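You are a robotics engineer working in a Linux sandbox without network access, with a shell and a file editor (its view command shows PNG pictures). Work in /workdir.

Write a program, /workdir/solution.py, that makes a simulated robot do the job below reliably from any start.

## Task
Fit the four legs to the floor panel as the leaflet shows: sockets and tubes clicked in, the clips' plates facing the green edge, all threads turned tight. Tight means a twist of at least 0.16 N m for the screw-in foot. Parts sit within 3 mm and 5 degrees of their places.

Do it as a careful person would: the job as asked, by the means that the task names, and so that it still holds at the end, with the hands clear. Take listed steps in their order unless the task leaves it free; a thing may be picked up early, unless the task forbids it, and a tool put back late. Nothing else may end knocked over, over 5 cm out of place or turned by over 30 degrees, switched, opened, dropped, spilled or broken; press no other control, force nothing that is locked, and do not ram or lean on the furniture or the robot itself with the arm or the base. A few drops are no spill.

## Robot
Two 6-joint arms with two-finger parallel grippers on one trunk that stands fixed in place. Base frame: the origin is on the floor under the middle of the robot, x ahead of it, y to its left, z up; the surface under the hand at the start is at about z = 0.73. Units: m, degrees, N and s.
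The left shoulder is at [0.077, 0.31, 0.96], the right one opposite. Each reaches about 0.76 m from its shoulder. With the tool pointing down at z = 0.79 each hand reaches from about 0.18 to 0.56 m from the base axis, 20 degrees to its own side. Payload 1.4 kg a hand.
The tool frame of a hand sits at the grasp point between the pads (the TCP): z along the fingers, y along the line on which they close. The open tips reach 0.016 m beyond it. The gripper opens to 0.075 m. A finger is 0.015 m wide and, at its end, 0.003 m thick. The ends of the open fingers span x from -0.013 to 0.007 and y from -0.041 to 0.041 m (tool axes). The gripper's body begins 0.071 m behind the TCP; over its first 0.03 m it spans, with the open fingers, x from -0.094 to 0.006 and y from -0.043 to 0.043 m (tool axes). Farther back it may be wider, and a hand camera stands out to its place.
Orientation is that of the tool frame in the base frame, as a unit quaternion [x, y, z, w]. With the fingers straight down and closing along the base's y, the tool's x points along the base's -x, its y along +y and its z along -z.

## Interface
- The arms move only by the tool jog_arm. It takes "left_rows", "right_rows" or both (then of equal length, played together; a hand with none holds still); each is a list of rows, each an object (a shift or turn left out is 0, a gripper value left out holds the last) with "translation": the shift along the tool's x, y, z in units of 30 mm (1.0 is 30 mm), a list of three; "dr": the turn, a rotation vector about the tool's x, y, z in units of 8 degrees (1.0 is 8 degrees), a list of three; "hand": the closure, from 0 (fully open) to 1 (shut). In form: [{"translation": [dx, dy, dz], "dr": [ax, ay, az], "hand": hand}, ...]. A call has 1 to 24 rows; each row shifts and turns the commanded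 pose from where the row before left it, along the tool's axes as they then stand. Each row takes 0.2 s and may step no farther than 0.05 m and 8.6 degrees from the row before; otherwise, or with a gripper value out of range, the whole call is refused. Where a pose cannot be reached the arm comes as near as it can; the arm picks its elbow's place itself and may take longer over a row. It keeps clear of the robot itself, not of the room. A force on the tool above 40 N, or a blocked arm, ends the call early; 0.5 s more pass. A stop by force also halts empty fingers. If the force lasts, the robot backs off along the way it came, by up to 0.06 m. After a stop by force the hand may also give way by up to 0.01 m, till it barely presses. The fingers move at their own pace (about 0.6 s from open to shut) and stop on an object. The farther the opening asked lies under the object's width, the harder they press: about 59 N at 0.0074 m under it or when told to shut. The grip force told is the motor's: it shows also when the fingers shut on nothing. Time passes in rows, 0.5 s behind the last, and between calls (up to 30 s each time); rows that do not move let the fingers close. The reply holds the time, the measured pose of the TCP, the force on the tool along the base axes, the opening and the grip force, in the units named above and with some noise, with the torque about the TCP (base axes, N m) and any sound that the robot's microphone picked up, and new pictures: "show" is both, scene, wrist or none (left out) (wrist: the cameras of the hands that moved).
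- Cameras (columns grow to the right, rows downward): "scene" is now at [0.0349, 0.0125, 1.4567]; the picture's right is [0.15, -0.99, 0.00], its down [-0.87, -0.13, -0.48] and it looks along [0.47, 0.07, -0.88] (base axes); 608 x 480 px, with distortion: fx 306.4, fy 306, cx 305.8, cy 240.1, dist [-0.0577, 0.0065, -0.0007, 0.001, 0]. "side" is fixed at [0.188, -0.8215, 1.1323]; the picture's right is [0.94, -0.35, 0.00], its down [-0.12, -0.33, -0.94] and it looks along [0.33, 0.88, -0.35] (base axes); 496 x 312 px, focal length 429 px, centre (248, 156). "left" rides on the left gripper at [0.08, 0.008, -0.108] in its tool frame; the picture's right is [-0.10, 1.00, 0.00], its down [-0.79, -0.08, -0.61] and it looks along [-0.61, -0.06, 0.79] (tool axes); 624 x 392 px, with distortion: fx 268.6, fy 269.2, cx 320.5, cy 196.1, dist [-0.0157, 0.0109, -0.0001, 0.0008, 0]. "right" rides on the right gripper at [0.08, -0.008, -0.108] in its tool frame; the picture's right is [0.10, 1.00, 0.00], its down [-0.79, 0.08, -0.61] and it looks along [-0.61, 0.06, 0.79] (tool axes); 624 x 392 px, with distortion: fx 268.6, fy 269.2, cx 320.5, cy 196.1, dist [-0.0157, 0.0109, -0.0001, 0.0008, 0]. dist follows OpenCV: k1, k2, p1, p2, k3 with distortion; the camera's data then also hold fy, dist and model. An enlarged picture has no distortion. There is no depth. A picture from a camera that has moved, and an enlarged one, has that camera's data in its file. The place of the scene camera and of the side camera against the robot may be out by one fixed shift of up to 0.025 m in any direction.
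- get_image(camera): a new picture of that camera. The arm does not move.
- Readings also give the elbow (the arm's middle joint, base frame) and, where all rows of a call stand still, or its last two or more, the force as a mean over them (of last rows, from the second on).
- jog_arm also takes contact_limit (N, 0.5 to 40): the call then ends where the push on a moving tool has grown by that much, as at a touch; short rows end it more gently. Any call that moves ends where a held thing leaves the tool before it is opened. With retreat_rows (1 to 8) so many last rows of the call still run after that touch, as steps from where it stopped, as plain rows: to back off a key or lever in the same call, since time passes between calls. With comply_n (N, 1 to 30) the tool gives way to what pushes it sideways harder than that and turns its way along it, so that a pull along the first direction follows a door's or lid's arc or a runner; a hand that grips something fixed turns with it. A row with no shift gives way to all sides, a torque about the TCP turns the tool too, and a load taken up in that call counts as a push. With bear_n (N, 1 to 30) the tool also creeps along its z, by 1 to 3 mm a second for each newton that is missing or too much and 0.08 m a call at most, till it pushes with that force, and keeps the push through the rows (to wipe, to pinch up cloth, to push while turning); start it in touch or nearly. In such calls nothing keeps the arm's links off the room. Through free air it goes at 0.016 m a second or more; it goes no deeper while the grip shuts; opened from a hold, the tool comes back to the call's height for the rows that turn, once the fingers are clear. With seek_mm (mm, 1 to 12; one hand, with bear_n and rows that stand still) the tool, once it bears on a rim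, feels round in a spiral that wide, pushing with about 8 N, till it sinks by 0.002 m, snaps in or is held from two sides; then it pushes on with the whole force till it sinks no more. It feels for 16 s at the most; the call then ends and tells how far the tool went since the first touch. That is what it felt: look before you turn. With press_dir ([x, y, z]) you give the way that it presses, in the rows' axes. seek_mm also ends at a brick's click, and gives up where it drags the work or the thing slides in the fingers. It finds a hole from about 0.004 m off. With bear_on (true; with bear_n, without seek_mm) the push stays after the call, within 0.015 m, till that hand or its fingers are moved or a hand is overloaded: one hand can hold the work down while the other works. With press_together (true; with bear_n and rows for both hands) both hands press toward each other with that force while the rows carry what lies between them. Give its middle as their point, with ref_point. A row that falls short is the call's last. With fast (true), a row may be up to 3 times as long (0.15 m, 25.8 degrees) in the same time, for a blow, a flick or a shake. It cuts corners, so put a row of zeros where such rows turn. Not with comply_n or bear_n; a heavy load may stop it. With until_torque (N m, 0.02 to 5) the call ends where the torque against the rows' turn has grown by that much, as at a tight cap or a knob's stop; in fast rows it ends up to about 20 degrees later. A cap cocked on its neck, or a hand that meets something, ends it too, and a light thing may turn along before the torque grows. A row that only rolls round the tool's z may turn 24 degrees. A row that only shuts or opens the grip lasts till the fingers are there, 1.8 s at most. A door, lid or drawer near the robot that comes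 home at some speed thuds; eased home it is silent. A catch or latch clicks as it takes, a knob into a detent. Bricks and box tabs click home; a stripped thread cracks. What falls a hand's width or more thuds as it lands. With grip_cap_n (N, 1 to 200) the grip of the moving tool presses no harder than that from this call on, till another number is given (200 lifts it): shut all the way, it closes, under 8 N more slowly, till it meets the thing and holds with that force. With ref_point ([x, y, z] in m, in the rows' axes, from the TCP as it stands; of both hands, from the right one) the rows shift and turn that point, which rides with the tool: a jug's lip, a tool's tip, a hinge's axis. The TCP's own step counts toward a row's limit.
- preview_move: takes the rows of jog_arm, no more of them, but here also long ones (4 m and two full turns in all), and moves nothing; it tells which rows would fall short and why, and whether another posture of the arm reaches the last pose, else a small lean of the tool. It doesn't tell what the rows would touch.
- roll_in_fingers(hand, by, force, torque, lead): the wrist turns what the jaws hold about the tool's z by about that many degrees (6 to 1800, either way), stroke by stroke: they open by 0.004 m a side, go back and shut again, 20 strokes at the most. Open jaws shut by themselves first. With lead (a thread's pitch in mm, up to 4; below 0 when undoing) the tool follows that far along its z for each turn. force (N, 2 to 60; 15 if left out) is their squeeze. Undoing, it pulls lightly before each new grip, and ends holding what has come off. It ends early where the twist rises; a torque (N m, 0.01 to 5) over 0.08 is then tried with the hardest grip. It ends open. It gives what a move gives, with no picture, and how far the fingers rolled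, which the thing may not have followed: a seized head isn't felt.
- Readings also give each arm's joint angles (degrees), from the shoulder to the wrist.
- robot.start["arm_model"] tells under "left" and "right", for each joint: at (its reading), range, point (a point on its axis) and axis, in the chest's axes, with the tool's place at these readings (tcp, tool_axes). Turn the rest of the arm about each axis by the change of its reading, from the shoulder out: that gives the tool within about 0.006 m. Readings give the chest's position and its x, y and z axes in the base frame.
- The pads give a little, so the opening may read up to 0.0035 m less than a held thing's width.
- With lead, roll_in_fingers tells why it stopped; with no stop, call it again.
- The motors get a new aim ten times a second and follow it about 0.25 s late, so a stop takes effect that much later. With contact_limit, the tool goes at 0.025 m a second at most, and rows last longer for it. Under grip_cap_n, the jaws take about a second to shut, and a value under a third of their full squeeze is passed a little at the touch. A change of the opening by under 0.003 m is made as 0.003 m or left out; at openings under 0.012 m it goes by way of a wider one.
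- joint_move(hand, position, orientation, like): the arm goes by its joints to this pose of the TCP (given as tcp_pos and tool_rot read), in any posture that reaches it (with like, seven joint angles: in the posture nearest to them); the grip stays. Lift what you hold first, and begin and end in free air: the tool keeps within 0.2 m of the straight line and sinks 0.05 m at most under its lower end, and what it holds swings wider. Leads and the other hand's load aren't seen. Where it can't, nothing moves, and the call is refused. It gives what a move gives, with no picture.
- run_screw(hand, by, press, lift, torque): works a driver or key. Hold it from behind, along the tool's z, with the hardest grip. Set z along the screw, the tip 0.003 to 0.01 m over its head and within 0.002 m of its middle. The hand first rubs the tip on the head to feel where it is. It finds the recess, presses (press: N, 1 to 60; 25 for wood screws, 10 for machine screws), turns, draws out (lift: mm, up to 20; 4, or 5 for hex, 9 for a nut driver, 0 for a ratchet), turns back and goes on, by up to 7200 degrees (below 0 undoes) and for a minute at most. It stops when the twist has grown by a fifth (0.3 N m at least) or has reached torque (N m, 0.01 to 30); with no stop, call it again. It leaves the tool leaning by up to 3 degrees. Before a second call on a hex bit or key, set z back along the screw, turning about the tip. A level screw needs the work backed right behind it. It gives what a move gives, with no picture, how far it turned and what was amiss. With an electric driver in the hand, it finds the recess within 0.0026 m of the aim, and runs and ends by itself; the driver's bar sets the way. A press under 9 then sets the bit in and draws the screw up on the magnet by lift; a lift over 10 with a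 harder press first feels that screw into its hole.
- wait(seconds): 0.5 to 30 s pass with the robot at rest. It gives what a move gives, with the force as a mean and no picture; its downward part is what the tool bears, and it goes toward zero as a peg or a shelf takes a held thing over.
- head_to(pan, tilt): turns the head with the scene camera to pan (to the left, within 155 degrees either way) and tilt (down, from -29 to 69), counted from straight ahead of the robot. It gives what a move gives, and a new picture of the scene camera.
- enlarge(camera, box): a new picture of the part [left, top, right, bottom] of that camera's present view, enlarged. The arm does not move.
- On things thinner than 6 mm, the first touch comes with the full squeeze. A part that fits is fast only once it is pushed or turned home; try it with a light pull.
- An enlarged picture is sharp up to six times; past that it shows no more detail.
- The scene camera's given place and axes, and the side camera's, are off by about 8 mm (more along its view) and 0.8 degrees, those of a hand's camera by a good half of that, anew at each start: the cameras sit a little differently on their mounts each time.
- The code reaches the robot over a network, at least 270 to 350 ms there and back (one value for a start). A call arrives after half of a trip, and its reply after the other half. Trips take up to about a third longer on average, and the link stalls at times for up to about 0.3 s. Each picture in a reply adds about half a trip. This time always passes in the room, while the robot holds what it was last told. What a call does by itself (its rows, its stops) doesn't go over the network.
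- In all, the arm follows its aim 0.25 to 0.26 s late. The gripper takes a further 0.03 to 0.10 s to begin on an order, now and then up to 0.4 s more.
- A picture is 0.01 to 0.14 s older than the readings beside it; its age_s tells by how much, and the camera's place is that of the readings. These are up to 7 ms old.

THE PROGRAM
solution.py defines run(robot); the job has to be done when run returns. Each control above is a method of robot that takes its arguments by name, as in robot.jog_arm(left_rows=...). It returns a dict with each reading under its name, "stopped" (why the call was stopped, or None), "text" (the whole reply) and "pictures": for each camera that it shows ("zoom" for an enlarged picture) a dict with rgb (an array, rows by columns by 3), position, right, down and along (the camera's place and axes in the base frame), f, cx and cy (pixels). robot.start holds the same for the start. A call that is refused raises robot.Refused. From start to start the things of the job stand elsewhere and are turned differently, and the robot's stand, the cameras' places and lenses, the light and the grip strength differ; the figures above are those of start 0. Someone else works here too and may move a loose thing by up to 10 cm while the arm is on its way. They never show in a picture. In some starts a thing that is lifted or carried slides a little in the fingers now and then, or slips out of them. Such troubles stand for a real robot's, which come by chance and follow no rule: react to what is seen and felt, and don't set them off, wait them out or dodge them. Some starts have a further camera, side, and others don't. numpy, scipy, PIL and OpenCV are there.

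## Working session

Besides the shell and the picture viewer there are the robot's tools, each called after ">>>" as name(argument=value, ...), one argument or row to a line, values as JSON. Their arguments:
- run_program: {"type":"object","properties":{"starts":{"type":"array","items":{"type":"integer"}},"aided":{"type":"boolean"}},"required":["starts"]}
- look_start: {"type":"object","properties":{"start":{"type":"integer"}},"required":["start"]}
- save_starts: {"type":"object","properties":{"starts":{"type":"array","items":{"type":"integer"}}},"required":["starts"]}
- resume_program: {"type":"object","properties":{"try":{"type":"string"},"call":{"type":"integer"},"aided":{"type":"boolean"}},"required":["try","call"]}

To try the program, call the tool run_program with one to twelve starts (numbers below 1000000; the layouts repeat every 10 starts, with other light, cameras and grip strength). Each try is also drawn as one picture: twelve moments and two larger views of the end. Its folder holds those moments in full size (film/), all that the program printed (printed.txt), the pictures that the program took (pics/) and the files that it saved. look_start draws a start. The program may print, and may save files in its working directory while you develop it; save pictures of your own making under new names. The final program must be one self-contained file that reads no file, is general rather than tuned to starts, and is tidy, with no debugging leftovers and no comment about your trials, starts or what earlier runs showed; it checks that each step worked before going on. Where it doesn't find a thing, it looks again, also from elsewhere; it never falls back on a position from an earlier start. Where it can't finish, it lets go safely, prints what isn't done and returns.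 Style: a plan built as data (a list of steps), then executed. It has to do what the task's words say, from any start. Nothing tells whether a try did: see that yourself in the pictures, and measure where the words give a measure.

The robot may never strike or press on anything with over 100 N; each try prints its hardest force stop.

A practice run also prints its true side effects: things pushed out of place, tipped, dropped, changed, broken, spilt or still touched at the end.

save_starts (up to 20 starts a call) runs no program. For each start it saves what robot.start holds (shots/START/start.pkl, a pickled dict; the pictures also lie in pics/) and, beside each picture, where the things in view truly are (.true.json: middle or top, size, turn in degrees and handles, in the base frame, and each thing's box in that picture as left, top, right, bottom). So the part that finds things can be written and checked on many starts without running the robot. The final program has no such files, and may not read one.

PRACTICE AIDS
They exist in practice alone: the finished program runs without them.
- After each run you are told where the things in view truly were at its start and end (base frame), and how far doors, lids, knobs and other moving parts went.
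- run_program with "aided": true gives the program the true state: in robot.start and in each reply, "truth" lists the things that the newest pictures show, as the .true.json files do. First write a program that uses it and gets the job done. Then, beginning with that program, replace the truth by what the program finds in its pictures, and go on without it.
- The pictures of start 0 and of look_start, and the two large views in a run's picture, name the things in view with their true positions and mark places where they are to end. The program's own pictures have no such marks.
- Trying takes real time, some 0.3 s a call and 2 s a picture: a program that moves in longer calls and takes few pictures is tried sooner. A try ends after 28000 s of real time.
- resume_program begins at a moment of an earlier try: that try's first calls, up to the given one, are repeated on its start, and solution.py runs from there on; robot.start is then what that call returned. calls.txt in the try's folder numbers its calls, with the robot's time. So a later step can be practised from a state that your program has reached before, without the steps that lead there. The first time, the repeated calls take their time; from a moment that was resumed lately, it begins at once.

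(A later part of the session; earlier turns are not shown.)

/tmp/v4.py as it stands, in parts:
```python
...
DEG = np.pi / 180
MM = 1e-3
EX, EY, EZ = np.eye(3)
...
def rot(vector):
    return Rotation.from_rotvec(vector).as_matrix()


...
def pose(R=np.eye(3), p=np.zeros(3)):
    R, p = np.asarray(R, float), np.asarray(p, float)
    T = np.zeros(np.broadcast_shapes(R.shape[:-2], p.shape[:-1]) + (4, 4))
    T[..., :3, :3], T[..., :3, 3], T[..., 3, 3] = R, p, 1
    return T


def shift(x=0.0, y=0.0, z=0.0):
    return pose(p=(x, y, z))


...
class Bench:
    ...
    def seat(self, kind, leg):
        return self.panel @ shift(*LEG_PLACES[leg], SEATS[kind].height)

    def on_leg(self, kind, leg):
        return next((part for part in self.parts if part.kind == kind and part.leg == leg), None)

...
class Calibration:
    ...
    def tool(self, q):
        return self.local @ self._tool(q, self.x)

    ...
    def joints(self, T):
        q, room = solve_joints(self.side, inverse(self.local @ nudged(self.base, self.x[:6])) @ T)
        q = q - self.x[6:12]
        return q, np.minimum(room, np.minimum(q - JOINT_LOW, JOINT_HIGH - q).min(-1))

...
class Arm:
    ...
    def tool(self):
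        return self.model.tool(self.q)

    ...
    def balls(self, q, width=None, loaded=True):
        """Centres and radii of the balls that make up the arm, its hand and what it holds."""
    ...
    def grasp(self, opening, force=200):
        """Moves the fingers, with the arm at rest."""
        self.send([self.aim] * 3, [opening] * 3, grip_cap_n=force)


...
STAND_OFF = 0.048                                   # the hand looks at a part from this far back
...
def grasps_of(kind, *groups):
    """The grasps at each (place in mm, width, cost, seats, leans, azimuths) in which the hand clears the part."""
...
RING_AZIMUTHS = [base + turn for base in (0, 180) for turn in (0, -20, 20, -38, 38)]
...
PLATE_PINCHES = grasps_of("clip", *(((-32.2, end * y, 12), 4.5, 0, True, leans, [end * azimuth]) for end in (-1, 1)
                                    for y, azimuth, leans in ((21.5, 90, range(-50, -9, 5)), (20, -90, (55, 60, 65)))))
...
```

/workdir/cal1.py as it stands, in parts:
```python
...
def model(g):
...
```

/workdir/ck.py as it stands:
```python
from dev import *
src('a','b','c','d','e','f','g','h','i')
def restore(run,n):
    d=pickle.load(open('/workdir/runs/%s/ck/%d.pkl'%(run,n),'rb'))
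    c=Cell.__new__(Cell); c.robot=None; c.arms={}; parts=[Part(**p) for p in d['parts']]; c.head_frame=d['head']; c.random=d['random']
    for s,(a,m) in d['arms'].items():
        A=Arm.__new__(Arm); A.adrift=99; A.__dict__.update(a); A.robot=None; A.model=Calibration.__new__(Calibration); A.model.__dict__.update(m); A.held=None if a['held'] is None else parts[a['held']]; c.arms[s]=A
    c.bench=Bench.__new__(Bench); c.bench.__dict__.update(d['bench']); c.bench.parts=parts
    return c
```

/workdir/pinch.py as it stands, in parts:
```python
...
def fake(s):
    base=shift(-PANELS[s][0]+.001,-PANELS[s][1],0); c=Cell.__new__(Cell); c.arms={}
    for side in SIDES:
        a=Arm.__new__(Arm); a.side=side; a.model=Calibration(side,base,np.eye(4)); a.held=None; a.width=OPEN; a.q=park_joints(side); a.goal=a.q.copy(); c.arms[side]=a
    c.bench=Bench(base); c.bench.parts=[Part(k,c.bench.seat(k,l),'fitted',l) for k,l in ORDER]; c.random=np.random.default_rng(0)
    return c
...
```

```bash
cd /workdir && cat lg.sh; for x in "020_start10 432 447" "022_start15 735 749" "022_start17 893 906" "024_start40 624 637" "024_start42 438 452" "024_start45 841 860" "025_start56 897 908" "025_start57 773 788" "027_start70 341 354" "027_start74 362 379" "026_start65 757 777"; do echo "== $x"; ./lg.sh $x | cut -c1-130; done
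```

```text
#!/bin/bash
# lg.sh run [from to] : with a range, everything; else only the notable lines
f=/workdir/runs/$1/log.txt
if [ -n "$2" ]; then awk -v a=$2 -v b=$3 '$1>=a && $1<=b' $f | sed -E 's/ sd \([^)]*\)//; s/  +/ /g' | cut -c1-190
else python3 - $f <<'P'
import sys,re
for l in open(sys.argv[1]):
    keep=re.search('STEP|TROUBLE|FAILED|REPLAN|HEARD|take|False|CRASH|twists|strokes|END|missing {.+}|pressed|^[A-Z ] *[A-Za-z]',l) and 'missing {}' not in l
    m=re.search(r'ERR\(([^)]*)\)',l)
    if m and max(abs(float(x)) for x in m.group(1).split())>4: keep=True
    m=re.search(r'settle ([0-9.]+)',l)
    if m and float(m.group(1))>3: keep=True
    m=re.search(r'bear 4 off \(\S+ \S+ (\S+)\)',l)
    if m and float(m.group(1))>3.5: keep=True
    m=re.search(r'hand \w+ x(\d+) sup ([0-9.]+)',l)
    if m and (int(m.group(1))>1 or float(m.group(2))<.7): keep=True
    if keep:
        l=re.sub(r' sd \([^)]*\)','',l.rstrip()); l=re.sub(r'STEP (\d+) .* cpu',r'STEP \1 cpu',l); print(re.sub('  +',' ',l)[:230])
P
fi
== 020_start10 432 447
 434 830 settle 0.9 in 4 q3 128
 436 832 hand clip x1 sup 0.97/108 o0.96 c0.95 moved (-0.0 0.1 0.0|0.2 -0.0 -0.0) w 0.0402 ERR(0.9 0.3 0.4) tilt 0.7/1 yaw -0.4/0.
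 436 832 fix l OK x1 0.73/166 0.96/48 surprise (-0.3 -0.8 -0.5|0.0 0.1 -0.0) panel (0.0 -0.3) 0.1
 438 835 settle 0.4 in 2 q3 128
 440 839 bear 4 off (-1.0 -0.9 -3.9) turn 0.3 F [1.7, 0.3, 3.4] 
 441 842 bear 2 off (-0.5 -0.7 -0.8) turn 0.3 F [0.6, 1.4, 5.9] 
 446 851 fix l OK x1 0.75/202 0.92/69 surprise (0.6 -0.8 -0.9|-0.2 -0.1 -0.1) panel (0.0 -0.1) 0.1
 447 851 sight clip True x1 sup 0.98/116 o0.97 c0.96 slide 0.0 moved (1.8 -0.8 -1.4|-0.6 0.5 -0.3) ERR(1.3 -0.9 -1.3) tilt 0.8/0 y
 447 851 STEP 12 screw in the foot of leg 1 till it is tight cpu 53
 447 851 move cost 13 to leg
 447 851 take foot (-183.9 -217.5 757.4) t2 left h9 lean 35
== 022_start15 735 749
 736 1481 hand foot x1 sup 0.90/88 o0.82 c0.95 moved (-0.5 0.3 0.0|0.9 0.3 -0.0) w 0.0465 ERR(-0.0 0.4 -1.9) tilt 0.5/0
 736 1481 fix r OK x1 0.74/238 0.97/71 surprise (0.2 0.2 0.8|0.1 -0.2 0.2) panel (-0.0 -0.3) -0.2
 737 1483 settle 0.6 in 0 q3 83
 739 1484 hand foot x1 sup 0.88/88 o0.80 c0.93 moved (-0.3 0.0 0.3|0.1 -0.4 -0.0) w 0.0465 ERR(0.6 -0.5 -1.0) tilt 1.6/1
 739 1484 fix r OK x1 0.76/231 0.96/73 surprise (-0.6 0.7 -0.9|-0.1 0.1 0.0) panel (-0.0 -0.4) -0.3
 741 1488 settle 0.6 in 2 q3 84
 743 1492 bear 4 off (-0.2 0.5 -1.6) turn 0.3 F [-0.9, -0.2, 7.2] 
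 747 1498 strokes right lean 0 120
 748 1500 fix r OK x1 0.74/260 0.96/77 surprise (1.1 -1.2 -0.4|0.3 -0.1 -0.3) panel (0.0 -0.4) -0.3
 749 1500 sight foot True x1 sup 0.88/119 o0.88 c0.86 slide 0.0 moved (-0.6 0.5 0.1|0.3 -0.5 0.0) ERR(0.0 0.4 -1.6) tilt 0.6/0
== 022_start17 893 906
 895 1871 settle 0.7 in 4 q3 91
 897 1873 hand foot x1 sup 0.84/103 o0.81 c0.85 moved (0.1 0.0 -0.2|0.0 0.1 -0.0) w 0.047 ERR(-1.7 -0.8 0.7) tilt 0.4/0
 897 1873 fix r OK x1 0.86/173 0.89/34 surprise (0.8 -0.5 -0.5|-0.0 0.2 -0.2) panel (-4.9 -6.8) 2.1
 898 1875 settle 0.3 in 1 q3 91
 900 1879 bear 4 off (-2.9 -0.3 0.1) turn 1.0 F [3.3, -0.2, 11.2] 
 904 1886 strokes right lean 5 120
 905 1888 fix r OK x1 0.81/179 0.95/37 surprise (1.0 -0.5 0.4|0.1 -0.0 -0.1) panel (-4.8 -6.6) 2.2
 906 1888 sight foot True x1 sup 0.93/120 o0.89 c0.95 slide 0.0 moved (-0.6 0.0 1.0|0.1 -0.1 0.0) ERR(-0.2 -0.1 -0.7) tilt 0.1/0
== 024_start40 624 637
 626 1295 settle 0.3 in 3 q3 81
 628 1297 hand foot x1 sup 0.86/102 o0.81 c0.88 moved (-0.0 0.0 0.1|0.1 0.1 -0.0) w 0.0468 ERR(-0.7 -1.4 1.3) tilt 0.6/0
 628 1297 fix r OK x1 0.81/202 0.97/57 surprise (-0.8 0.1 -1.3|-0.1 0.0 -0.1) panel (-1.5 -0.3) 0.3
 629 1299 settle 0.4 in 1 q3 81
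 631 1303 bear 4 off (-0.8 -1.4 -0.7) turn 0.6 F [-0.6, 0.7, 8.3] 
 635 1310 strokes right lean 5 120
 636 1312 fix r OK x1 0.82/198 0.96/78 surprise (-0.9 -1.4 1.3|-0.2 -0.3 0.0) panel (-1.4 -0.0) 0.3
 637 1312 sight foot True x1 sup 0.86/125 o0.82 c0.88 slide 0.0 moved (-0.7 0.1 1.6|0.2 -0.2 0.0) ERR(-1.6 -0.2 -0.2) tilt 0.2/0
== 024_start42 438 452
 440 866 settle 0.5 in 4 q3 82
 442 868 hand foot x1 sup 0.88/72 o0.86 c0.85 moved (0.0 -0.0 0.3|-0.3 -0.5 0.3) w 0.0469 ERR(5.6 1.4 -3.7) tilt 1.5/8
 442 868 fix r OK x1 0.94/45 0.92/22 surprise (-0.3 0.7 1.0|-0.1 -0.2 -0.1) panel (0.3 -0.2) 0.1
 444 872 settle 0.2 in 2 q3 81
 446 875 bear 4 off (2.3 2.0 -2.4) turn 0.7 F [0.5, -0.5, 5.5] 
 450 882 strokes right lean 45 60
 451 884 fix r OK x1 0.94/61 0.94/30 surprise (-1.8 0.9 1.6|0.0 -0.1 0.1) panel (0.2 -0.2) 0.1
 452 884 sight foot True x1 sup 0.88/112 o0.87 c0.84 slide 0.0 moved (-2.4 -1.0 1.5|0.2 -0.3 0.0) ERR(-2.0 -1.1 -0.3) tilt 0.3/0
== 024_start45 841 860
 843 1707 settle 0.3 in 4 q3 69
 845 1708 hand foot x50 sup 0.72/84 o0.83 c0.64 moved (0.2 0.0 -0.2|-0.0 0.0 -0.0) w 0.048 ERR(1.5 1.1 0.2) tilt 0.7/9
 845 1708 fix r OK x1 0.92/152 0.95/39 surprise (-0.6 0.3 -0.4|-0.1 0.1 0.1) panel (-0.9 0.0) -0.3
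 849 1715 settle 0.4 in 4 q3 69
 851 1719 bear 4 off (2.1 2.9 2.0) turn 0.9 F [1.3, 0.2, 6.8] 
 855 1725 strokes left lean 0 120
 859 1740 fix l OK x1 0.75/226 0.97/74 surprise (0.9 0.1 0.2|-0.3 -0.4 0.2) panel (-0.5 -0.0) -0.3
 860 1740 sight foot True x20 sup 0.59/121 o0.68 c0.47 slide 0.0 moved (2.6 2.9 4.6|-1.1 1.5 0.0) ERR(-0.5 2.2 0.9) tilt 1.9/15
== 025_start56 897 908
 899 1842 settle 0.3 in 4 q3 71
 901 1844 hand foot x1 sup 0.85/71 o0.82 c0.85 moved (0.9 0.3 -0.6|0.8 0.7 -1.0) w 0.0456 ERR(-0.7 -2.1 -0.6) tilt 0.8/2
 901 1844 fix r OK x1 0.88/166 0.89/16 surprise (0.8 -0.6 -0.7|-0.2 -0.1 -0.2) panel (0.8 -0.2) -0.6
 903 1847 settle 0.3 in 2 q3 71
 905 1851 bear 4 off (-0.0 -1.0 7.8) turn 0.6 F [-1.4, -1.8, 11.8] 
 906 1853 bear 0 off (-0.6 -3.2 -0.4) turn 0.3 F [-0.6, -0.2, -3.8] 
 908 1855 hand foot x1 sup 0.89/70 o0.87 c0.85 moved (-1.1 0.2 1.6|0.0 -0.3 -0.0) w 0.0456 ERR(3.4 -1.8 -1.4) tilt 0.3/2
 908 1855 fix r OK x1 0.88/169 0.88/14 surprise (-2.2 1.1 -0.4|-0.1 0.0 0.2) panel (0.8 -0.1) -0.7
== 025_start57 773 788
 773 1612 hand foot x1 sup 0.97/109 o0.97 c0.92 moved (-0.5 -0.1 0.1|0.0 -0.4 -0.0) w 0.0469 ERR(-0.5 -0.0 -1.2) tilt 0.5/0
 773 1612 fix r OK x1 0.86/189 0.95/37 surprise (-0.9 -1.2 1.0|-0.0 -0.1 0.2) panel (1.0 -0.5) -0.5
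 775 1616 settle 0.8 in 1 q3 85
 777 1617 hand foot x1 sup 0.85/108 o0.81 c0.89 moved (-0.1 -0.0 0.1|0.1 -0.2 -0.1) w 0.0469 ERR(-0.8 -0.8 0.2) tilt 0.7/0
 777 1617 fix r OK x1 0.82/188 0.95/35 surprise (0.3 -0.3 -0.1|-0.2 0.2 -0.0) panel (1.5 -0.6) -0.5
 780 1623 settle 0.4 in 3 q3 85
 782 1626 bear 4 off (-1.6 -0.4 -0.3) turn 0.7 F [-0.2, 0.1, 10.4] 
 786 1634 strokes right lean 10 120
 787 1636 fix r OK x1 0.83/187 0.95/36 surprise (-0.2 -0.0 1.2|-0.1 -0.1 0.2) panel (1.5 -0.4) -0.5
 788 1636 sight foot True x1 sup 0.86/126 o0.78 c0.93 slide 0.0 moved (-0.7 -0.2 1.2|0.3 -0.1 0.0) ERR(-0.3 -1.0 -0.6) tilt 0.3/0
== 027_start70 341 354
 341 650 shut w 0.0398 off (-2.3 -0.9 -2.7|0.1 -0.5 -0.1)
 345 660 hand clip x1 sup 0.96/90 o0.93 c0.95 moved (-1.7 0.3 0.2|-1.1 1.5 -6.2) w 0.0396 ERR(-2.1 -3.3 -1.2) tilt 1.4/1 yaw 51.5/
 345 660 fix l OK x1 0.72/48 0.93/44 surprise (1.1 3.9 1.1|0.1 -0.5 0.0) panel (0.1 -0.1) -0.1
 347 664 bear 1 off (-1.2 1.0 0.3) turn 0.1 F [-1.5, 0.5, 5.1] 
 351 671 move cost 13 to leg
 351 671 take clip (9.0 10.5 766.0) t0 left h17 lean 32
 353 678 fix l OK x1 0.53/47 0.95/37 surprise (-0.2 -0.1 -1.1|-0.3 0.1 -0.1) panel (0.2 -0.1) -0.0
 354 678 sight clip True x1 sup 0.92/136 o0.94 c0.87 slide 1.8 moved (-0.1 -1.3 -0.2|-0.4 -0.0 -1.1) ERR(-0.1 -0.8 -0.2) tilt 0.4/
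== 027_start74 362 379
 364 722 settle 0.4 in 2 q3 69
 366 723 hand foot x1 sup 0.88/111 o0.86 c0.86 moved (0.0 -0.0 -0.1|0.1 0.0 -0.1) w 0.0463 ERR(-0.5 -1.2 1.0) tilt 0.4/0
 366 723 fix r OK x1 0.89/98 0.90/39 surprise (-0.4 0.3 -0.9|-0.1 0.1 -0.0) panel (0.5 -0.2) -0.0
 371 731 settle 1.0 in 5 q3 69
 373 735 bear 4 off (-1.9 -0.5 -1.1) turn 0.6 F [0.6, 2.2, 9.7] 
 377 742 strokes right lean 25 110
 378 744 fix r OK x1 0.91/125 0.95/42 surprise (-0.4 0.4 -0.7|0.0 0.0 0.2) panel (0.4 -0.2) -0.0
 379 744 sight foot True x1 sup 0.86/129 o0.86 c0.84 slide 0.0 moved (-1.4 -0.4 1.3|0.0 -0.5 -0.0) ERR(-1.0 -0.6 -0.4) tilt 0.5/0
== 026_start65 757 777
 759 1596 settle 0.8 in 4 q3 77
 761 1598 hand foot x1 sup 0.88/86 o0.77 c0.94 moved (0.1 0.1 -0.5|0.1 -0.7 0.3) w 0.0468 ERR(0.8 -0.9 0.5) tilt 1.0/1
 761 1598 fix r OK x1 0.97/237 0.60/3 surprise (-0.9 0.5 -0.8|-0.1 0.1 0.0) panel (-0.3 -0.8) -0.2
 766 1606 settle 0.4 in 5 q3 77
 768 1609 bear 4 off (0.9 -1.0 -1.1) turn 0.2 F [3.0, -0.2, 7.8] 
 772 1616 strokes left lean 0 120
 776 1631 fix l OK x1 0.72/263 0.98/80 surprise (-0.1 -0.0 0.8|-0.2 -0.3 0.2) panel (-0.1 -0.3) -0.2
 777 1631 sight foot True x1 sup 0.87/125 o0.88 c0.83 slide 0.0 moved (-0.2 0.1 0.3|-0.2 -0.7 -0.0) ERR(0.0 -0.0 -1.5) tilt 0.7/0
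```

```bash
cd /workdir && cat src/d_world.py && grep -n "clip" src/b_shapes.py src/c_vision.py src/a_base.py && sed -n '/^def tool_axes/,/^$/p;/^def solve_joints/,/^def /p' src/a_base.py && ls runs/027_start70/ck runs/026_start65/ck
```

```text
# --------------------------------------------------------------------------------------
# Keeping clear: the hand and arm as balls, the bench as boxes
# --------------------------------------------------------------------------------------

OPEN = 0.075
PAD = np.array([-3, 0, 6]) * MM                     # the point between the pads that a part's axis is put on
LENS = np.array([80, 0, -108]) * MM                 # about where the hand's camera is
FINGER_BALLS = np.array([(x, r, z, r) for z, r, xs in (
    (14.5, 1.5, (-4.5, 0, 5)), (7, 2, (-10, -3, 4.5)), (-3, 2.5, (-18, -7, 4.5)), (-14, 3.5, (-25, -11, 4)),
    (-28, 6, (-33, -16, 2)), (-44, 11, (-48, -26, -3)), (-58, 12, (-80, -56, -30, -4))) for x in xs]) * MM
HAND_BALLS = np.array([(x, y, -84, 20) for x in (-76, -44, -12) for y in (-30, 0, 30)]
                      + [(-44, 0, -120, 33), (-44, 0, -165, 36), (15, 0, -130, 13), (40, 0, -130, 13),
                         (65, 0, -128, 14), (89, -8, -122, 16), (89, 8, -122, 16)]) * MM
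PART_BALLS = {kind: np.array(balls) * MM for kind, balls in {
    "socket": [(0, 0, 8, 29)], "tube": [(0, 0, z, 19) for z in (12, 36, 60, 84)],
    "foot": [(0, 0, 7, 26), (0, 0, -14, 12)], "clip": [(0, 0, 9, 23), (-24, 0, 9, 23)]}.items()}


def hand_balls(width):
    finger = FINGER_BALLS + [0, width / 2, 0, 0]
    return np.concatenate([finger, finger * [1, -1, 1, 1], HAND_BALLS])


def hand_pieces(width):
    """The fingers and the gripper's body as convex pieces in the tool's frame."""
    cuts = [corners((x0, x1), (0, thick), (z,)) * MM + EY * width / 2
            for z, x0, x1, thick in ((16, -6, 6.5, 2.5), (-13, -28, 7.5, 7), (-45, -52, 8, 22), (-66, -94, 8, 22))]
    finger = [np.concatenate(pair) for pair in zip(cuts, cuts[1:])]
    return finger + [piece * [1, -1, 1] for piece in finger] + [corners((-96, 8), (-60, 60), (-100, -60)) * MM]


def link_balls(joints):
    """Balls along the upper arm, forearm and wrist, from the joints' points (..., 6, 3)."""
    spans = ((1, 2, (0.35, 0.7, 1.0), 0.055), (2, 3, (0.25, 0.5, 0.75, 1.0), 0.045), (3, 4, (0.5,), 0.042))
    centres = [joints[..., a, :] * (1 - t) + joints[..., b, :] * t for a, b, ts, _ in spans for t in ts]
    return np.stack(centres, -2), np.array([radius for _, _, ts, radius in spans for _ in ts])


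def slab(x0, x1, y0, y1, top, bottom=0.68):
    low, high = np.array([x0, y0, bottom]), np.array([x1, y1, top])
    return pose(p=(low + high) / 2), (high - low) / 2


LEAFLET = (shift(0.212, 0.13, TABLE_TOP) @ pose(rot(EY * 27 * DEG)) @ shift(0.05, 0, 0.185),
           np.array([0.05, 0.27, 0.125]))
TOOL_STAND = (slab(0.224, 0.29, -0.361, -0.183, 0.795), slab(0.222, 0.276, -0.25, -0.206, 0.957),
              slab(0.239, 0.271, -0.327, -0.295, 0.927))
ROBOT_BODY = (slab(-0.17, 0.172, -0.45, 0.45, 0.86, 0.78), slab(-0.05, 0.05, -0.05, 0.05, 1.6))


@dataclass(frozen=True)
class Seat:
    """How a kind of part goes onto a leg."""
    height: float                                   # of the part's origin when it is pushed in
    tip: float                                      # z of its leading end
    depth: float                                    # how far it slides in
    carrier: str                                    # the part that it goes onto


SEATS = {"socket": Seat(0.757, -0.011, 0.011, None), "tube": Seat(0.761, 0.0, 0.022, "socket"),
         "clip": Seat(0.783, 0.0, 0.073, "tube"), "foot": Seat(0.865, -0.022, 0.013, "tube")}
SNAP_IN = ("socket", "tube")
ORDER = [(kind, leg) for kind in SEATS for leg in range(4) if kind != "clip" or LEG_PLACES[leg, 0] < 0]
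LAST_LEG = ORDER[-1][1]
THREAD_PITCH, THREAD_TURN = 3 * MM, 1095 * DEG      # from where the foot drops in to its stop


@dataclass(eq=False)
class Part:
    kind: str
    pose: np.ndarray
    state: str = "loose"                            # loose, held, placed (on its leg, not yet home) or fitted
    leg: int = None
    shifted: bool = False                           # whether it has been set down where there is room round it
    hemmed: bool = False                            # whether the fingers have to graze what is next to it
    turned: float = 0.0                             # how far a foot has been screwed in

    @property
    def shape(self):
        return (SHAPES if self.leg is None else MOUNTED)[self.kind]

    @property
    def middle(self):
        return apply(self.pose, self.shape.middle)

    @property
    def pieces(self):
        return [apply(self.pose, piece) for piece in self.shape.pieces]


class Bench:
    """What stands round the robot, in the board's frame."""

    def __init__(self, base):
        self.parts = []
        self.panel = np.eye(4)
        self.base = base                            # the pose of the robot's base
        self.berth = 0.0                            # extra room to be given to the legs

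    def move_panel(self, T):
        for part in self.parts:
            if part.leg is not None:
                part.pose = T @ inverse(self.panel) @ part.pose
        self.panel = T

    def seat(self, kind, leg):
        return self.panel @ shift(*LEG_PLACES[leg], SEATS[kind].height)

    def on_leg(self, kind, leg):
        return next((part for part in self.parts if part.kind == kind and part.leg == leg), None)

    def loose(self, kind):
        return [part for part in self.parts if part.kind == kind and part.state == "loose"]

    def ahead(self, kind, berth=0.0):
        """The bench as it will be when only the last part of this kind is left to fit."""
        bench = copy.copy(self)
        bench.berth = berth
        bench.parts = [part for part in self.parts if part.state == "loose"]
        bench.parts += [Part(k, self.seat(k, leg), "fitted", leg) for k, leg in ORDER[:ORDER.index((kind, LAST_LEG))]]
        return bench

    def fitted(self, kind, leg):
        part = self.on_leg(kind, leg)
        return part is not None and part.state == "fitted"

    def askew(self, clip):
        """How far a clip on its leg is turned from facing the green edge."""
        x = self.panel[:3, :3].T @ clip.pose[:3, 0]
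        return np.arctan2(x[1], x[0])

    def looks_home(self, part, askew):
        highest = SEATS[part.kind].height + (-4.5 if part.kind == "foot" else 3) * MM
        return part.pose[2, 3] < highest and (part.kind != "clip" or abs(self.askew(part)) < askew)

    def missing(self, kind):
        """How many parts of this kind are not accounted for."""
        return sum(k == kind for k, _ in ORDER) - sum(part.kind == kind for part in self.parts)

    def on_panel(self, point):
        x, y, _ = apply(inverse(self.panel), point)
        return PANEL[0] < x < PANEL[1] and PANEL[2] < y < PANEL[3]

    def gap(self, centres, radii, skip=(), most=0.06, woodwork=True):
        """The least gap between each set of balls (..., balls, 3) and everything but the skipped parts."""
        shape = centres.shape[:-1]
        centres, radii = centres.reshape(-1, 3), np.broadcast_to(radii, shape).ravel()
        gap = np.full(len(centres), most)
        low = np.flatnonzero(centres[:, 2] - radii < 0.885 + most)
        panel, panel_half = slab(*PANEL)
        floor = [slab(*block) for block in (TABLE, BOARD, *RACKS)] + [(self.panel @ panel, panel_half)]
        lowest = low[centres[low, 2] - radii[low] < RACKS[:, 4].max() + most]
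        tall = [LEAFLET, *TOOL_STAND] + [(self.base @ T, half) for T, half in ROBOT_BODY]
        for boxes, chosen, margin in ((floor if woodwork else [], lowest, 0), (tall, slice(None), 0.008)):
            for T, half in boxes:
                a, b, c = abs(T[:3, :3].T @ (centres[chosen] - T[:3, 3]).T) - half[:, None]
                outside = np.sqrt(np.maximum(a, 0) ** 2 + np.maximum(b, 0) ** 2 + np.maximum(c, 0) ** 2)
                inside = np.minimum(np.maximum(np.maximum(a, b), c), 0)
                gap[chosen] = np.minimum(gap[chosen], outside + inside - radii[chosen] - margin)
        x, y, z = centres[low].T
        for part in self.parts:
            if part.state != "held" and part not in skip:
                px, py, pz = part.middle
                wide = radii + self.berth if self.berth and part.leg is not None else radii
                near = low[(x - px) ** 2 + (y - py) ** 2 + (z - pz) ** 2 < (part.shape.radius + most + wide[low]) ** 2]
                if len(near):
                    distance = part.shape.distance(apply(inverse(part.pose), centres[near]))
                    gap[near] = np.minimum(gap[near], distance - wide[near])
        return gap.reshape(shape).min(-1)


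src/b_shapes.py:42:        i, j = (np.clip((v + self.REACH) / self.CELL + 0.5, 0, len(self.table) - 1).astype(np.int32) for v in (a, b))
src/b_shapes.py:186:    "clip": Clip(),
src/b_shapes.py:192:           "clip": SHAPES["clip"].mounted(LEG, 0.026), "foot": SHAPES["foot"].mounted(LEG, 0.104)}
src/c_vision.py:39:        flat = np.clip(local[..., :2] / np.maximum(local[..., 2:], 5 * MM), -2.0, 2.0)
src/c_vision.py:75:        index = np.clip(pixels + 0.5, 0, self.size - 1).astype(int)
src/c_vision.py:121:    found = offsets[best + 1] + stride * np.clip(0.5 * (a - c) / np.minimum(a - 2 * b + c, -1e-9), -0.5, 0.5)
src/c_vision.py:319:    "clip": spun(EX * 0, 30) + spun(EY * -90, 16) + spun(EX * 90, 16),
src/c_vision.py:325:    "clip": spun(EY * 90, 12),
src/c_vision.py:391:        coloured = np.clip(np.minimum((tone - 0.11) / 0.06, (0.72 - tone) / 0.1), -1, 1)
src/c_vision.py:392:        dark = np.clip((0.30 - self.light) / 0.08, -1, 1)
src/c_vision.py:404:                    unlike_wood = np.clip(np.maximum(0.58 - shade, 0.78 - tint) / 0.07, -1, 1)
src/c_vision.py:417:        wrong_shade = np.clip((shade - 1.0) / 0.3 if shape.dark else (1.0 - shade) / 0.3, 0, 1)
src/c_vision.py:471:        starts = {"clip": [seat @ pose(R) for R in spun(EX * 0, 72)],
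src/c_vision.py:474:        pivot = seat[:3, 3] if kind == "clip" else None
src/c_vision.py:485:                   and (i < 7 or (g.kind != "clip" and abs(g.pose[2, 2]) > 0.99))]
src/a_base.py:1:"""Fits the four legs of the kit to the floor panel: sockets, tubes, plinth clips and screw-in feet.
src/a_base.py:77:    return np.arccos(np.clip(np.sum(unit(u) * unit(v), -1), -1, 1))
src/a_base.py:137:    q5 = -np.arcsin(np.clip(np.sum(R[..., 2] * across, -1), -1, 1))
src/a_base.py:143:    bend = np.arccos(np.clip((r * r + h * h - upper ** 2 - fore ** 2) / (2 * upper * fore), -1, 1))
def solve_joints(side, T):
    """Joint angles for tool poses T, and the room left to a joint's end or the arm's full stretch (< 0: none)."""
    R = T[..., :3, :3]
    wrist = T[..., :3, 3] - R @ LINKS[5] - ARM_BASE[side]
    q1 = np.arctan2(wrist[..., 1], wrist[..., 0])
    out, across = heading(q1), heading(q1 + np.pi / 2)
    q5 = -np.arcsin(np.clip(np.sum(R[..., 2] * across, -1), -1, 1))
    pitch = np.pi - np.arctan2(np.sum(R[..., 2] * out, -1), -R[..., 2, 2])
    q6 = np.arctan2(np.sum(R[..., 0] * across, -1), np.sum(R[..., 1] * across, -1))
    r = np.hypot(wrist[..., 0], wrist[..., 1]) - LINKS[0, 0] - LINKS[3, 2] * np.sin(pitch)
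    h = wrist[..., 2] - LINKS[3, 2] * np.cos(pitch)
    upper, fore = norm(LINKS[1]), norm(LINKS[2])
    bend = np.arccos(np.clip((r * r + h * h - upper ** 2 - fore ** 2) / (2 * upper * fore), -1, 1))
    q2 = np.arctan2(r, h) - np.arctan2(fore * np.sin(bend), upper + fore * np.cos(bend))
    q3 = bend + np.arctan2(-LINKS[2, 0], LINKS[2, 2])
    q = np.stack([q1, q2, q3, pitch - q2 - q3, q5, q6], -1)
    room = np.minimum(q - JOINT_LOW, JOINT_HIGH - q).min(-1)
    return q, np.minimum(room, (upper + fore - np.hypot(r, h)) / fore)


def tool_axes(azimuth, lean):
def tool_axes(azimuth, lean):
    """Tool axes with level jaws, the fingers leaning from straight down toward the azimuth."""
    return rot(EZ * azimuth) @ rot(EY * (np.pi - lean))

runs/026_start65/ck:
113.pkl
140.pkl
173.pkl
236.pkl
24.pkl
293.pkl
351.pkl
381.pkl
411.pkl
49.pkl
517.pkl
639.pkl
739.pkl
80.pkl
861.pkl
874.pkl
886.pkl
904.pkl

runs/027_start70/ck:
129.pkl
153.pkl
189.pkl
240.pkl
25.pkl
271.pkl
306.pkl
335.pkl
379.pkl
507.pkl
615.pkl
66.pkl
724.pkl
832.pkl
845.pkl
857.pkl
97.pkl
```

```bash
cd /workdir && sed -n '90,200p' exp/dbg.py; cat exp/lean.py; cat exp/push.py
```

```text
    t=old(arm); LAST['screw'].append('%d:%d'%(arm.held.turned/DEG,t*100)); return t
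@hook(None,'screw_in')
def _(old,*a,**k):
    LAST['screw']=[]
    try: old(*a,**k)
    finally: log('  twists',' '.join(LAST.pop('screw')))
@hook(None,'plan_strokes')
def _(old,*a):
    r=old(*a); log('  strokes',r[0].side,'lean %d'%round(r[1].lean/DEG),'%d'%round((r[2]-r[3])/DEG)); return r
@hook(None,'take')
def _(old,c,arm,part,grasp):
    log('  take',part.kind,mm(part.middle),'t%d'%round(angle(part.pose[:3,2],EZ)/DEG),arm.side,'h%d lean %d'%(round(apply(grasp.tool,PAD)[2]*1e3),round(grasp.lean/DEG)))
    ok=old(c,arm,part,grasp)
    if not ok: log('  REPLAN')
    return ok
@hook(None,'carry_out')
def _(old,c,m,leg):
    log('  move cost %.0f'%m.cost,'to leg' if m.place is None else 'to '+mm(m.place[:3,3])+' t%d'%round(angle(m.place[:3,2],EZ)/DEG)); return old(c,m,leg)
@hook(Cell,'head_view')
def _(old,c,pan,tilt):
    try: v=old(c,pan,tilt); LAST['head']=v.copy(); return v
    finally:
        v,(panel,cov,e1,e2)=LAST['loc']; log('    head',pan,tilt,'%.2f/%d %.2f/%d'%(e1.support,len(e1.hit),e2.support,len(e2.hit)),'panel',mm(panel[:2,3]),'%.1f'%(np.arctan2(panel[1,0],panel[0,0])/DEG))
@hook(Finder,'seated')
def _(old,f,kind,seat):
    g=old(f,kind,seat); log('    seated',kind,mm(seat[:2,3]),'%.2f'%g.score,six(mismatch(seat,g.pose,seat[:3,3]))); return g
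@hook(Finder,'search')
def _(old,f,*a):
    gs=old(f,*a); log('    found',' '.join('%s%.2f'%(g.kind[0],g.score) for g in gs)); return gs
@hook(Cell,'search')
def _(old,c,view,*a):
    v=view.copy(); old(c,view,*a); im=overlay(v,PANEL_EDGES,c.bench.panel)
    for p in c.bench.parts: im=overlay(v,p.shape,p.pose,im)
    dump('search',cv2.resize(im,None,fx=min(1,1500/im.shape[1]),fy=min(1,1500/im.shape[1]),interpolation=cv2.INTER_AREA)); log('    missing',{k:c.bench.missing(k) for k in SEATS if c.bench.missing(k)})
@hook(None,'recover')
def _(old,c):
    e=sys.exc_info()[1]
    if e is not None: LAST['troubles']=LAST.get('troubles',0)+1; log('TROUBLE',repr(e),' < '.join(f.name for f in traceback.extract_tb(e.__traceback__)[::-1] if f.name not in('_','new')))
    old(c)
@hook(None,'clear_hand')
def _(old,c,arm):
    try: old(c,arm)
    except Exception as e: log('TROUBLE in clear_hand',repr(e)); raise
class Enough(BaseException): pass
def plain(c):
    parts=c.bench.parts
    return {'n':REC.n,'parts':[dict(vars(p)) for p in parts],'bench':dict(vars(c.bench),parts=None),'head':c.head_frame,'random':c.random,
      'arms':{s:(dict(vars(a),robot=None,model=None,picture=None,reply=dict(a.reply,pictures={}),held=parts.index(a.held) if a.held in parts else None),dict(vars(a.model))) for s,a in c.arms.items()}}
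def restore(run,n):
    d=pickle.load(open('/workdir/runs/%s/ck/%d.pkl'%(run,n),'rb')); REC.n=n
    c=Cell.__new__(Cell); c.robot=REC; c.arms={}; parts=[Part(**p) for p in d['parts']]; c.head_frame=d['head']; c.random=d['random']
    for s,(a,m) in d['arms'].items():
        A=Arm.__new__(Arm); A.adrift=99; A.__dict__.update(a); A.robot=REC; A.model=Calibration.__new__(Calibration); A.model.__dict__.update(m); A.held=None if a['held'] is None else parts[a['held']]; c.arms[s]=A
    c.bench=Bench.__new__(Bench); c.bench.__dict__.update(d['bench']); c.bench.parts=parts
    return c
@hook(None,'make_plan')
def _(old):
    plan=old()
    def wrapped(i,step,action):
        def f(c,*a,**k):
            if STOP_AFTER is not None and i>STOP_AFTER or LAST.get('troubles',0)>=MOST_TROUBLES: raise Enough()
            if c.bench and i: os.makedirs('ck',exist_ok=True); pickle.dump(plain(c),open('ck/%d.pkl'%REC.n,'wb'))
            log('STEP',i,step.text,'cpu %.0f'%time.process_time(),'rss %d'%(resource.getrusage(0).ru_maxrss/1e3)); action(c,*a,**k)
        return f
    for i,step in enumerate(plan): step.action=wrapped(i,step,step.action)
    if RESUME: plan[0].passed=True; plan[5].passed=CELL.bench.on_leg('tube',0) is not None
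    return plan
_run=run
def run(robot):
    global REC,LOG,CELL,Cell
    REC=Rec(robot); LOG=open('log.txt','w')
    if RESUME:
        CELL=restore(*RESUME); Real=Cell; Cell=lambda robot:CELL
    try: _run(REC)
    except Enough: pass
    except Exception: log('CRASH',traceback.format_exc()); raise
    finally:
        log('END cpu %.0f'%time.process_time()); print('calls',REC.n,'time %.0f'%REC.t,'cpu %.0f'%time.process_time())
MOST_TROUBLES=4
_run2=run
def tubes(tag):
    r=REC.get_image(camera='scene')
    for t in r.get('truth') or []:
        if t['name'] in('leg tube','leg socket') and abs(t['centre'][0]-ORIGIN[0]+.065)<.02 and abs(t['centre'][1]-ORIGIN[1]+.1)<.02: log(tag,t)
@hook(None,'set_up')
def _(old,c,dither):
    tubes('TRUE')
    c.find_board(); c.survey()
    for kind in ('socket','tube'):
        for p in c.bench.parts:
            if p.leg is not None and p.kind==kind and (kind=='socket' or p.leg<2): p.state='fitted'; p.pose=c.bench.seat(kind,p.leg)
        c.survey()
    for arm in reversed(c.arms.values()): c.calibrate(arm)
@hook(None,'make_room')
def _(old,c,dither): pass
@hook(Arm,'push')
def _(old,arm,point,forces):
    old(arm,point,forces); r=arm.reply
    log('      push %.0f'%max(forces),'tip',mm(apply(arm.tool,point)-CELL0[0].bench.seat(arm.held.kind,arm.held.leg)[:3,3]),'tilt',dg((arm.tool@arm.grip)[:2,2]),'F',r[arm.side+'_wrist_force'],'w',arm.width); tubes('      ')
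CELL0=[]
@hook(Cell,'find_board')
def _(old,c): CELL0.append(c); old(c)
STOP_AFTER=8
@hook(None,"set_straight")
def _(old,c,arm):
    tubes("before"); old(c,arm); tubes("after")
def run(robot):
    pics={}
    for s in('left','right'): r=robot.get_image(camera=s); pics.update(r['pictures'])
    r=robot.wait(seconds=0.5)
    class R:
        start=dict(r,pictures=pics); Refused=robot.Refused
        def __getattr__(s,n): return getattr(robot,n)
    _run2(R())
def _run(robot):
    cell=Cell(robot); cell.find_board(); cell.survey(); arm=cell.arms['right']; cell.calibrate(arm)
    p=np.array([-0.065,-0.1,0.80]); sh=apply(arm.model.base,ARM_BASE['right']); az=np.arctan2(*(p-sh)[1::-1])
    T=pose(tool_axes(az,0),p)
    cell.travel_to(arm,T,show=True); cell.fix(arm); arm.grasp(0); arm.settle(T)
    arm.glide(shift(0,0,-0.036)@T,0.005); arm.glide(shift(0.045*np.cos(az),0.045*np.sin(az),-0.036)@T,0.004); arm.relax(); arm.rise(0.08); cell.park(arm)
```

```bash
cd /workdir && sed -n '/^class Clip/,/^class /p' src/b_shapes.py | head -60; sed -n '170,195p' src/b_shapes.py; sed -n '460,480p' src/c_vision.py; grep -n "JOINT_LOW\b.*=\|JOINT_HIGH\b.*=\|^LEG_PLACES\|^ARM_BASE\|^LINKS" src/*.py; cat pinch.py
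```

```text
class Clip(Shape):
    """An open ring round z, with a neck and a plate toward -x."""
    dark, round = False, False

    def __init__(self, outer=21.2, inner=18.2, gap=26, neck=5, back=-30.5, front=-34.0, half=21, height=18):
        self.height = height * MM
        arc = np.linspace(gap * DEG, np.pi - neck / outer, 15)
        inside = np.linspace(np.pi, gap * DEG, 15)
        side = np.concatenate([heading(inside)[:, :2] * inner, heading(arc)[:, :2] * outer,
                               [[back, neck], [back, half], [front, half], [front, 0]]]) * MM
        plan = np.concatenate([side, side[-2:0:-1] * [1, -1]])
        self.section = Polygon(plan)
        points, tangents = [], []
        for a, b in zip(plan, np.roll(plan, -1, 0)):
            count = max(1, int(norm(b - a) / (3 * MM)))
            for t, z in itertools.product((np.arange(count) + 0.5) / count, (0, self.height)):
                points.append([*(a + t * (b - a)), z])
                tangents.append([*unit(b - a), 0])
        self.rims, self.rim_tangents = np.array(points), np.array(tangents)
        self.posts = np.array([[x, s * half] for x in (back, front) for s in (-1, 1)]) * MM
        self.outer = outer * MM
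        ring = np.linspace(gap * DEG, 2 * np.pi - gap * DEG, 11)
        pieces = [np.array([heading(a) * r + EZ * z for a in pair for r in (inner, outer) for z in (0, height)])
                  for pair in zip(ring, ring[1:])]
        pieces += [corners((back, -inner), (-neck, neck), (0, height)),
                   corners((front, back), (-half, half), (0, height))]
        self.finish([piece * MM for piece in pieces])

    def distance(self, p):
        return np.maximum(self.section(p[..., 0], p[..., 1]), abs(p[..., 2] - self.height / 2) - self.height / 2)

    def all_edges(self, eye):
        sides = self.outer * heading(np.arctan2(eye[1], eye[0]) + np.array([-1, 1]) * 84 * DEG)
        posts = np.concatenate([self.posts, sides[self.section(sides[:, 0], sides[:, 1]) < MM, :2]])
        posts = np.array([[x, y, z] for x, y in posts for z in np.linspace(0.15, 0.85, 5) * self.height])
        near_rim = (self.rims[:, 2] > 0) == (eye[2] > 0)
        kinds = np.concatenate([np.where(near_rim, CREASE, OUTLINE), np.full(len(posts), OUTLINE)])
        tangents = np.concatenate([self.rim_tangents, np.tile(EZ, (len(posts), 1))])
        return np.concatenate([self.rims, posts]), tangents, kinds


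class Woodwork:
            points.append(circle(r, z, 14) + [x, y, 0])
            tangents.append(-np.cross(EZ, circle(1, 0, 14)))
        self.points, self.tangents = np.concatenate(points), np.concatenate(tangents)

    def edges(self, eye):
        return self.points, self.tangents, np.full(len(self.points), WOOD_EDGE)


SOCKET_PROFILE = [(6, -11, OUTLINE), (7.3, -9.7, OUTLINE), (7.3, 0, OUTLINE), (26, 0, OUTLINE), (27.9, 1.1, OUTLINE),
                  (28, 3.4, CREASE), (21.5, 4, CREASE), (20.5, 7, OUTLINE), (20.5, 26, CREASE), (17.7, 26, CREASE)]
SHAPES = {
    "socket": Turned(SOCKET_PROFILE + [(16.5, 4, OUTLINE)]),
    "tube": Turned([(14, 0, OUTLINE), (16, 2, OUTLINE), (16, 93, OUTLINE), (14.5, 95, OUTLINE), (11.8, 95, CREASE),
                    (10.4, 93.5, OUTLINE), (10.4, 69.5, CREASE)], stripes=[(16, 60), (16, 70), (16, 80)]),
    "foot": Turned([(8, -22, CREASE), (9.7, -20, OUTLINE), (9.7, 0, OUTLINE), (22, 0, CREASE), (23.5, 1.5, OUTLINE),
                    (23.5, 14.5, OUTLINE), (22, 16, CREASE), (19.2, 16, OUTLINE), (19.2, 17, CREASE)]),
    "clip": Clip(),
}
END_FOR_END = pose(rot(EX * np.pi), 2 * SHAPES["tube"].middle)
LEG = Turned(SOCKET_PROFILE[3:] + [(16, 26, OUTLINE), (16, 97, OUTLINE), (14.5, 99, OUTLINE), (11.8, 99, CREASE),
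                                   (10.4, 97.5, OUTLINE), (10.4, 73.5, CREASE)], stripes=[(16, 64), (16, 74), (16, 84)])
MOUNTED = {"socket": SHAPES["socket"], "tube": SHAPES["tube"].mounted(SHAPES["socket"], 0.004),
           "clip": SHAPES["clip"].mounted(LEG, 0.026), "foot": SHAPES["foot"].mounted(LEG, 0.104)}
FIXTURE_EDGES = Woodwork(RACKS, RACK_HOLES, BOARD)
PANEL_EDGES = Woodwork([PANEL], PANEL_HOLES)

        tilt = 1.0 if guess.resting else 6.0
        for lateral, stage in ((0.003, reaches), (0.002, (1.2, 1.0))):
            found = fit(shape, self.view, rested(shape, T, self.view.eye, self.panel),
                        spread([lateral, lateral, 0.0007], [tilt, tilt, 10]), np.array(stage) * MM)
            T = found.pose
        return Guess(guess.kind, T, guess.resting, guess.cover,
                     self.score(shape, found) + 0.15 * (guess.cover - 1.3) + 0.04 * guess.resting)

    def seated(self, kind, seat):
        """How well, and just where, a part of this kind shows at its seat on a leg."""
        shape = MOUNTED[kind]
        starts = {"clip": [seat @ pose(R) for R in spun(EX * 0, 72)],
                  "foot": [shift(0, 0, -down * MM) @ seat for down in (0, 3, 6, 9)]}.get(kind, [seat])
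        doubt = spread([0.7 * MM, 0.7 * MM, 1.5 * MM], [1, 1, 6])
        pivot = seat[:3, 3] if kind == "clip" else None
        fits = [fit(shape, self.view, T, doubt, np.array([3, 2, 1.2, 1]) * MM, pivot) for T in starts]
        return max((Guess(kind, found.pose, True, score=self.score(shape, found)) for found in fits), key=by_score)

    def _explain(self, seed):
        """The part that best explains the patch round the seed."""
        guesses = sorted((g for kind in SHAPES for g in self._cover(kind, seed)), key=lambda g: -g.cover)
src/a_base.py:98:ARM_BASE = {"left": np.array([0.06, 0.3, 0.96]), "right": np.array([0.06, -0.3, 0.96])}
src/a_base.py:99:LINKS = np.array([[0.02, 0, 0], [0, 0, 0.264], [-0.06, 0, 0.245],
src/a_base.py:102:JOINT_LOW = np.array([-140, -88, 14, -88, -88, -118]) * DEG
src/a_base.py:103:JOINT_HIGH = np.array([140, 118, 175, 88, 88, 118]) * DEG
src/b_shapes.py:20:LEG_PLACES = np.array([[85, -100], [85, 100], [-65, -100], [-65, 100]]) * MM
from ck import *
import types
def fake(s):
    base=shift(-PANELS[s][0]+.001,-PANELS[s][1],0); c=Cell.__new__(Cell); c.arms={}
    for side in SIDES:
        a=Arm.__new__(Arm); a.side=side; a.model=Calibration(side,base,np.eye(4)); a.held=None; a.width=OPEN; a.q=park_joints(side); a.goal=a.q.copy(); c.arms[side]=a
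    c.bench=Bench(base); c.bench.parts=[Part(k,c.bench.seat(k,l),'fitted',l) for k,l in ORDER]; c.random=np.random.default_rng(0)
    return c
if __name__=='__main__':
  print(len(PLATE_PINCHES))
  for s in (0,1,2,4,5,7,8,9):
    c=fake(s); bench=c.bench; out=[]
    for leg in (2,3):
        part=bench.on_leg('clip',leg)
        for ask in (-25,-15,-6,6,15,25):
            part.pose=bench.seat('clip',leg)@pose(rot(EZ*ask*DEG))
            now,home=(Options(bench,'clip',place,PLATE_PINCHES,list(c.arms.values()),part,seated=True) for place in (part.pose,bench.seat('clip',leg)))
            for a in range(2):
                for g in range(len(PLATE_PINCHES)): now.check(a,g); home.check(a,g)
            ok=np.isfinite(now.cost); routes=0
            for a,g in zip(*np.nonzero(ok)):
                arm=now.arms[a]; q,room=arm.model.joints(now.tools[g,0]@shift(0,0,-STAND_OFF))
                try: c.route(arm,q,.0125); routes+=1
                except Trouble: pass
            out.append('%d/%d/%d:%.0f'%(ok.sum(),routes,(ok&np.isfinite(home.cost)).sum(),now.cost.min()))
        part.pose=bench.seat('clip',leg); out.append('|')
    print(s,' '.join(out))
```

```bash
cd /workdir && cat > cover.py <<'E'
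from pinch import *
def span(c,arm,grasp,leg,yaws):
    """per yaw: can be gripped there / can pass there"""
    bench=c.bench; clip=bench.on_leg('clip',leg)
    poses=bench.seat('clip',leg)@pose(rot(yaws[:,None]*EZ))
    way=np.array([shift(0,0,-b) for b in (0,.012,.03,STAND_OFF)])
    q,room=arm.model.joints(poses@grasp.tool@way[:,None])
    gap=bench.gap(*arm.balls(q,grasp.width+.008,loaded=False),[clip]).min(0)
    return (room.min(0)>3.5*DEG)&(gap>2.5*MM),(room[0]>2*DEG)&(room[1]>0)&(gap>2*MM)
WIDE=grasps_of("clip", *(((-32.2, end * y, 12), 4.5, 0, True, range(-80,81,5), [end * azimuth]) for end in (-1, 1) for y, azimuth in ((21.5, 90), (20, -90))))
RING=grasps_of("clip", *(((0,0,z),41.6,0,True,range(-80,81,5),RING_AZIMUTHS) for z in (11,15)))
if __name__=='__main__':
  yaws=np.arange(-180,180,5)*DEG
  for name,G in (('now',PLATE_PINCHES),('wide',WIDE),('ring',RING)):
    print(name,len(G))
    for s in (0,1,2,4,5,7,8,9):
        c=fake(s); line=''
        for leg in (2,3):
            n=np.zeros(len(yaws),int)
            for arm in c.arms.values():
                for g in G:
                    a,b=span(c,arm,g,leg,yaws)
                    # passes 10 deg toward zero
                    sg=np.sign(yaws).astype(int); i=np.arange(len(yaws))
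                    n+=a&b[(i-sg)%72]&b[(i-2*sg)%72]
            line+=''.join('.' if v==0 else str(min(v,9)) for v in n)+' | '
        print(s,line)
E
time python cover.py
```

```text
now 24
0 299998622489999......8999999999987332229999999999998......99999742799999 | 999995423333322.....122399999999999999999966654332111.....66669999999999 | 
1 999999999999866....5991133344974499999999999999997221.....22333222333499 | 2499922233333994....119999999999999994333569999999997.....69999998999999 | 
2 99983.222999966666666999998546555322929999999999996666666669333222222298 | 999222223333333334666677799999999999999943443333333356666666669999978999 | 
4 9999999999887661....566789999998444445999999999998861....566763123999995 | 999955523...........12479999999999999999756988322236543.....588999999999 | 
5 999999999988763....3555689998974455999999999999999821...456.....22999966 | 997499423......45...1269999999999999999555687998766654.....5788999999999 | 
7 999999999996666....1111123455657999999999999999993221.....22333222444999 | 289999623489999......8999999999999332224779999999998......99999842799999 | 
8 999999999999986.....899996467966344999999999999999621....753333222222945 | 9958222233333334....122999999999999999944479843356999.....66999999999999 | 
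9 2799999655787664....367899999999954444559999999998764....366788777999997 | 999999623...........124459999999999999999988443333321.2......58999999999 | 
wide 76
0 2999986224899992.....8999999999987332229999999999998.....299999742799999 | 999995423333322.....122599999999999999999966654332111....288669999999999 | 
1 9999999999998882...5991133344974499999999999999999221.....22333222333499 | 2499922233333996....119999999999999994333569999999997....289999998999999 | 
2 99983.222999988888999999998546555322929999999999998899988889333222222298 | 999222223333343335999899999999999999999943443334333489988888669999978999 | 
4 9999999999887661....566789999998444445999999999998861....566763123999995 | 999955523...........12479999999999999999856988322236543.....588999999999 | 
5 999999999988763....3555689998974455999999999999999821...456.....22999966 | 997499423......45...1269999999999999999555687998766654.....5788999999999 | 
7 9999999999966882...1111123455658999999999999999995221.....22333222444999 | 2899996234899992.....8999999999999332224779999999998.....299999842799999 | 
8 9999999999999982....899996467966344999999999999999621....853333222222945 | 9958222233333335....122999999999999999944479843356999....288999999999999 | 
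9 2799999655787664....367899999999954444559999999998764....366788777999997 | 999999623...........124459999999999999999998443333321.2......58999999999 | 
ring 466
0 999999999999999999999999999999999999999999999999999999999999999999999999 | 999999999999999999999999999999864448999999999999999999999999999999999999 | 
1 999999999999999999999999999999999999999966996899999999999999999999999999 | 999999999999999999999999999999999999999999999999999999999999999999999999 | 
2 999999999999999999999999999999999999999999999999949999999999999999999999 | 999999999999999999999999887666668899999999999999999999999999999999999999 | 
4 999999999999999999999999999999999999999999999999999999999999999999999999 | 999999999999999999999999999999692.96989999999999999999999999999999899449 | 
5 999999999999999999999999999999999999886999999999999999999999999999999999 | 999999999999999999999999999999999926899999999999999999999999999999999999 | 
7 999999999999999999999999999999999999996446899999999999999999999999999999 | 999999999999999999999999999999999999999999999999999999999999999999999999 | 
8 999999999999999999999999999999999999999999999999999999999999999999999999 | 999999999999999999999999899969969999999999999999999999999999999999999999 | 
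9 999999999999999999999999999999999999999999999999999999999999999999999999 | 999999999999999999999999999999966226998999999999999999999999999999996454 | 
real	2m35.077s
user	2m30.222s
sys	0m0.144s
```

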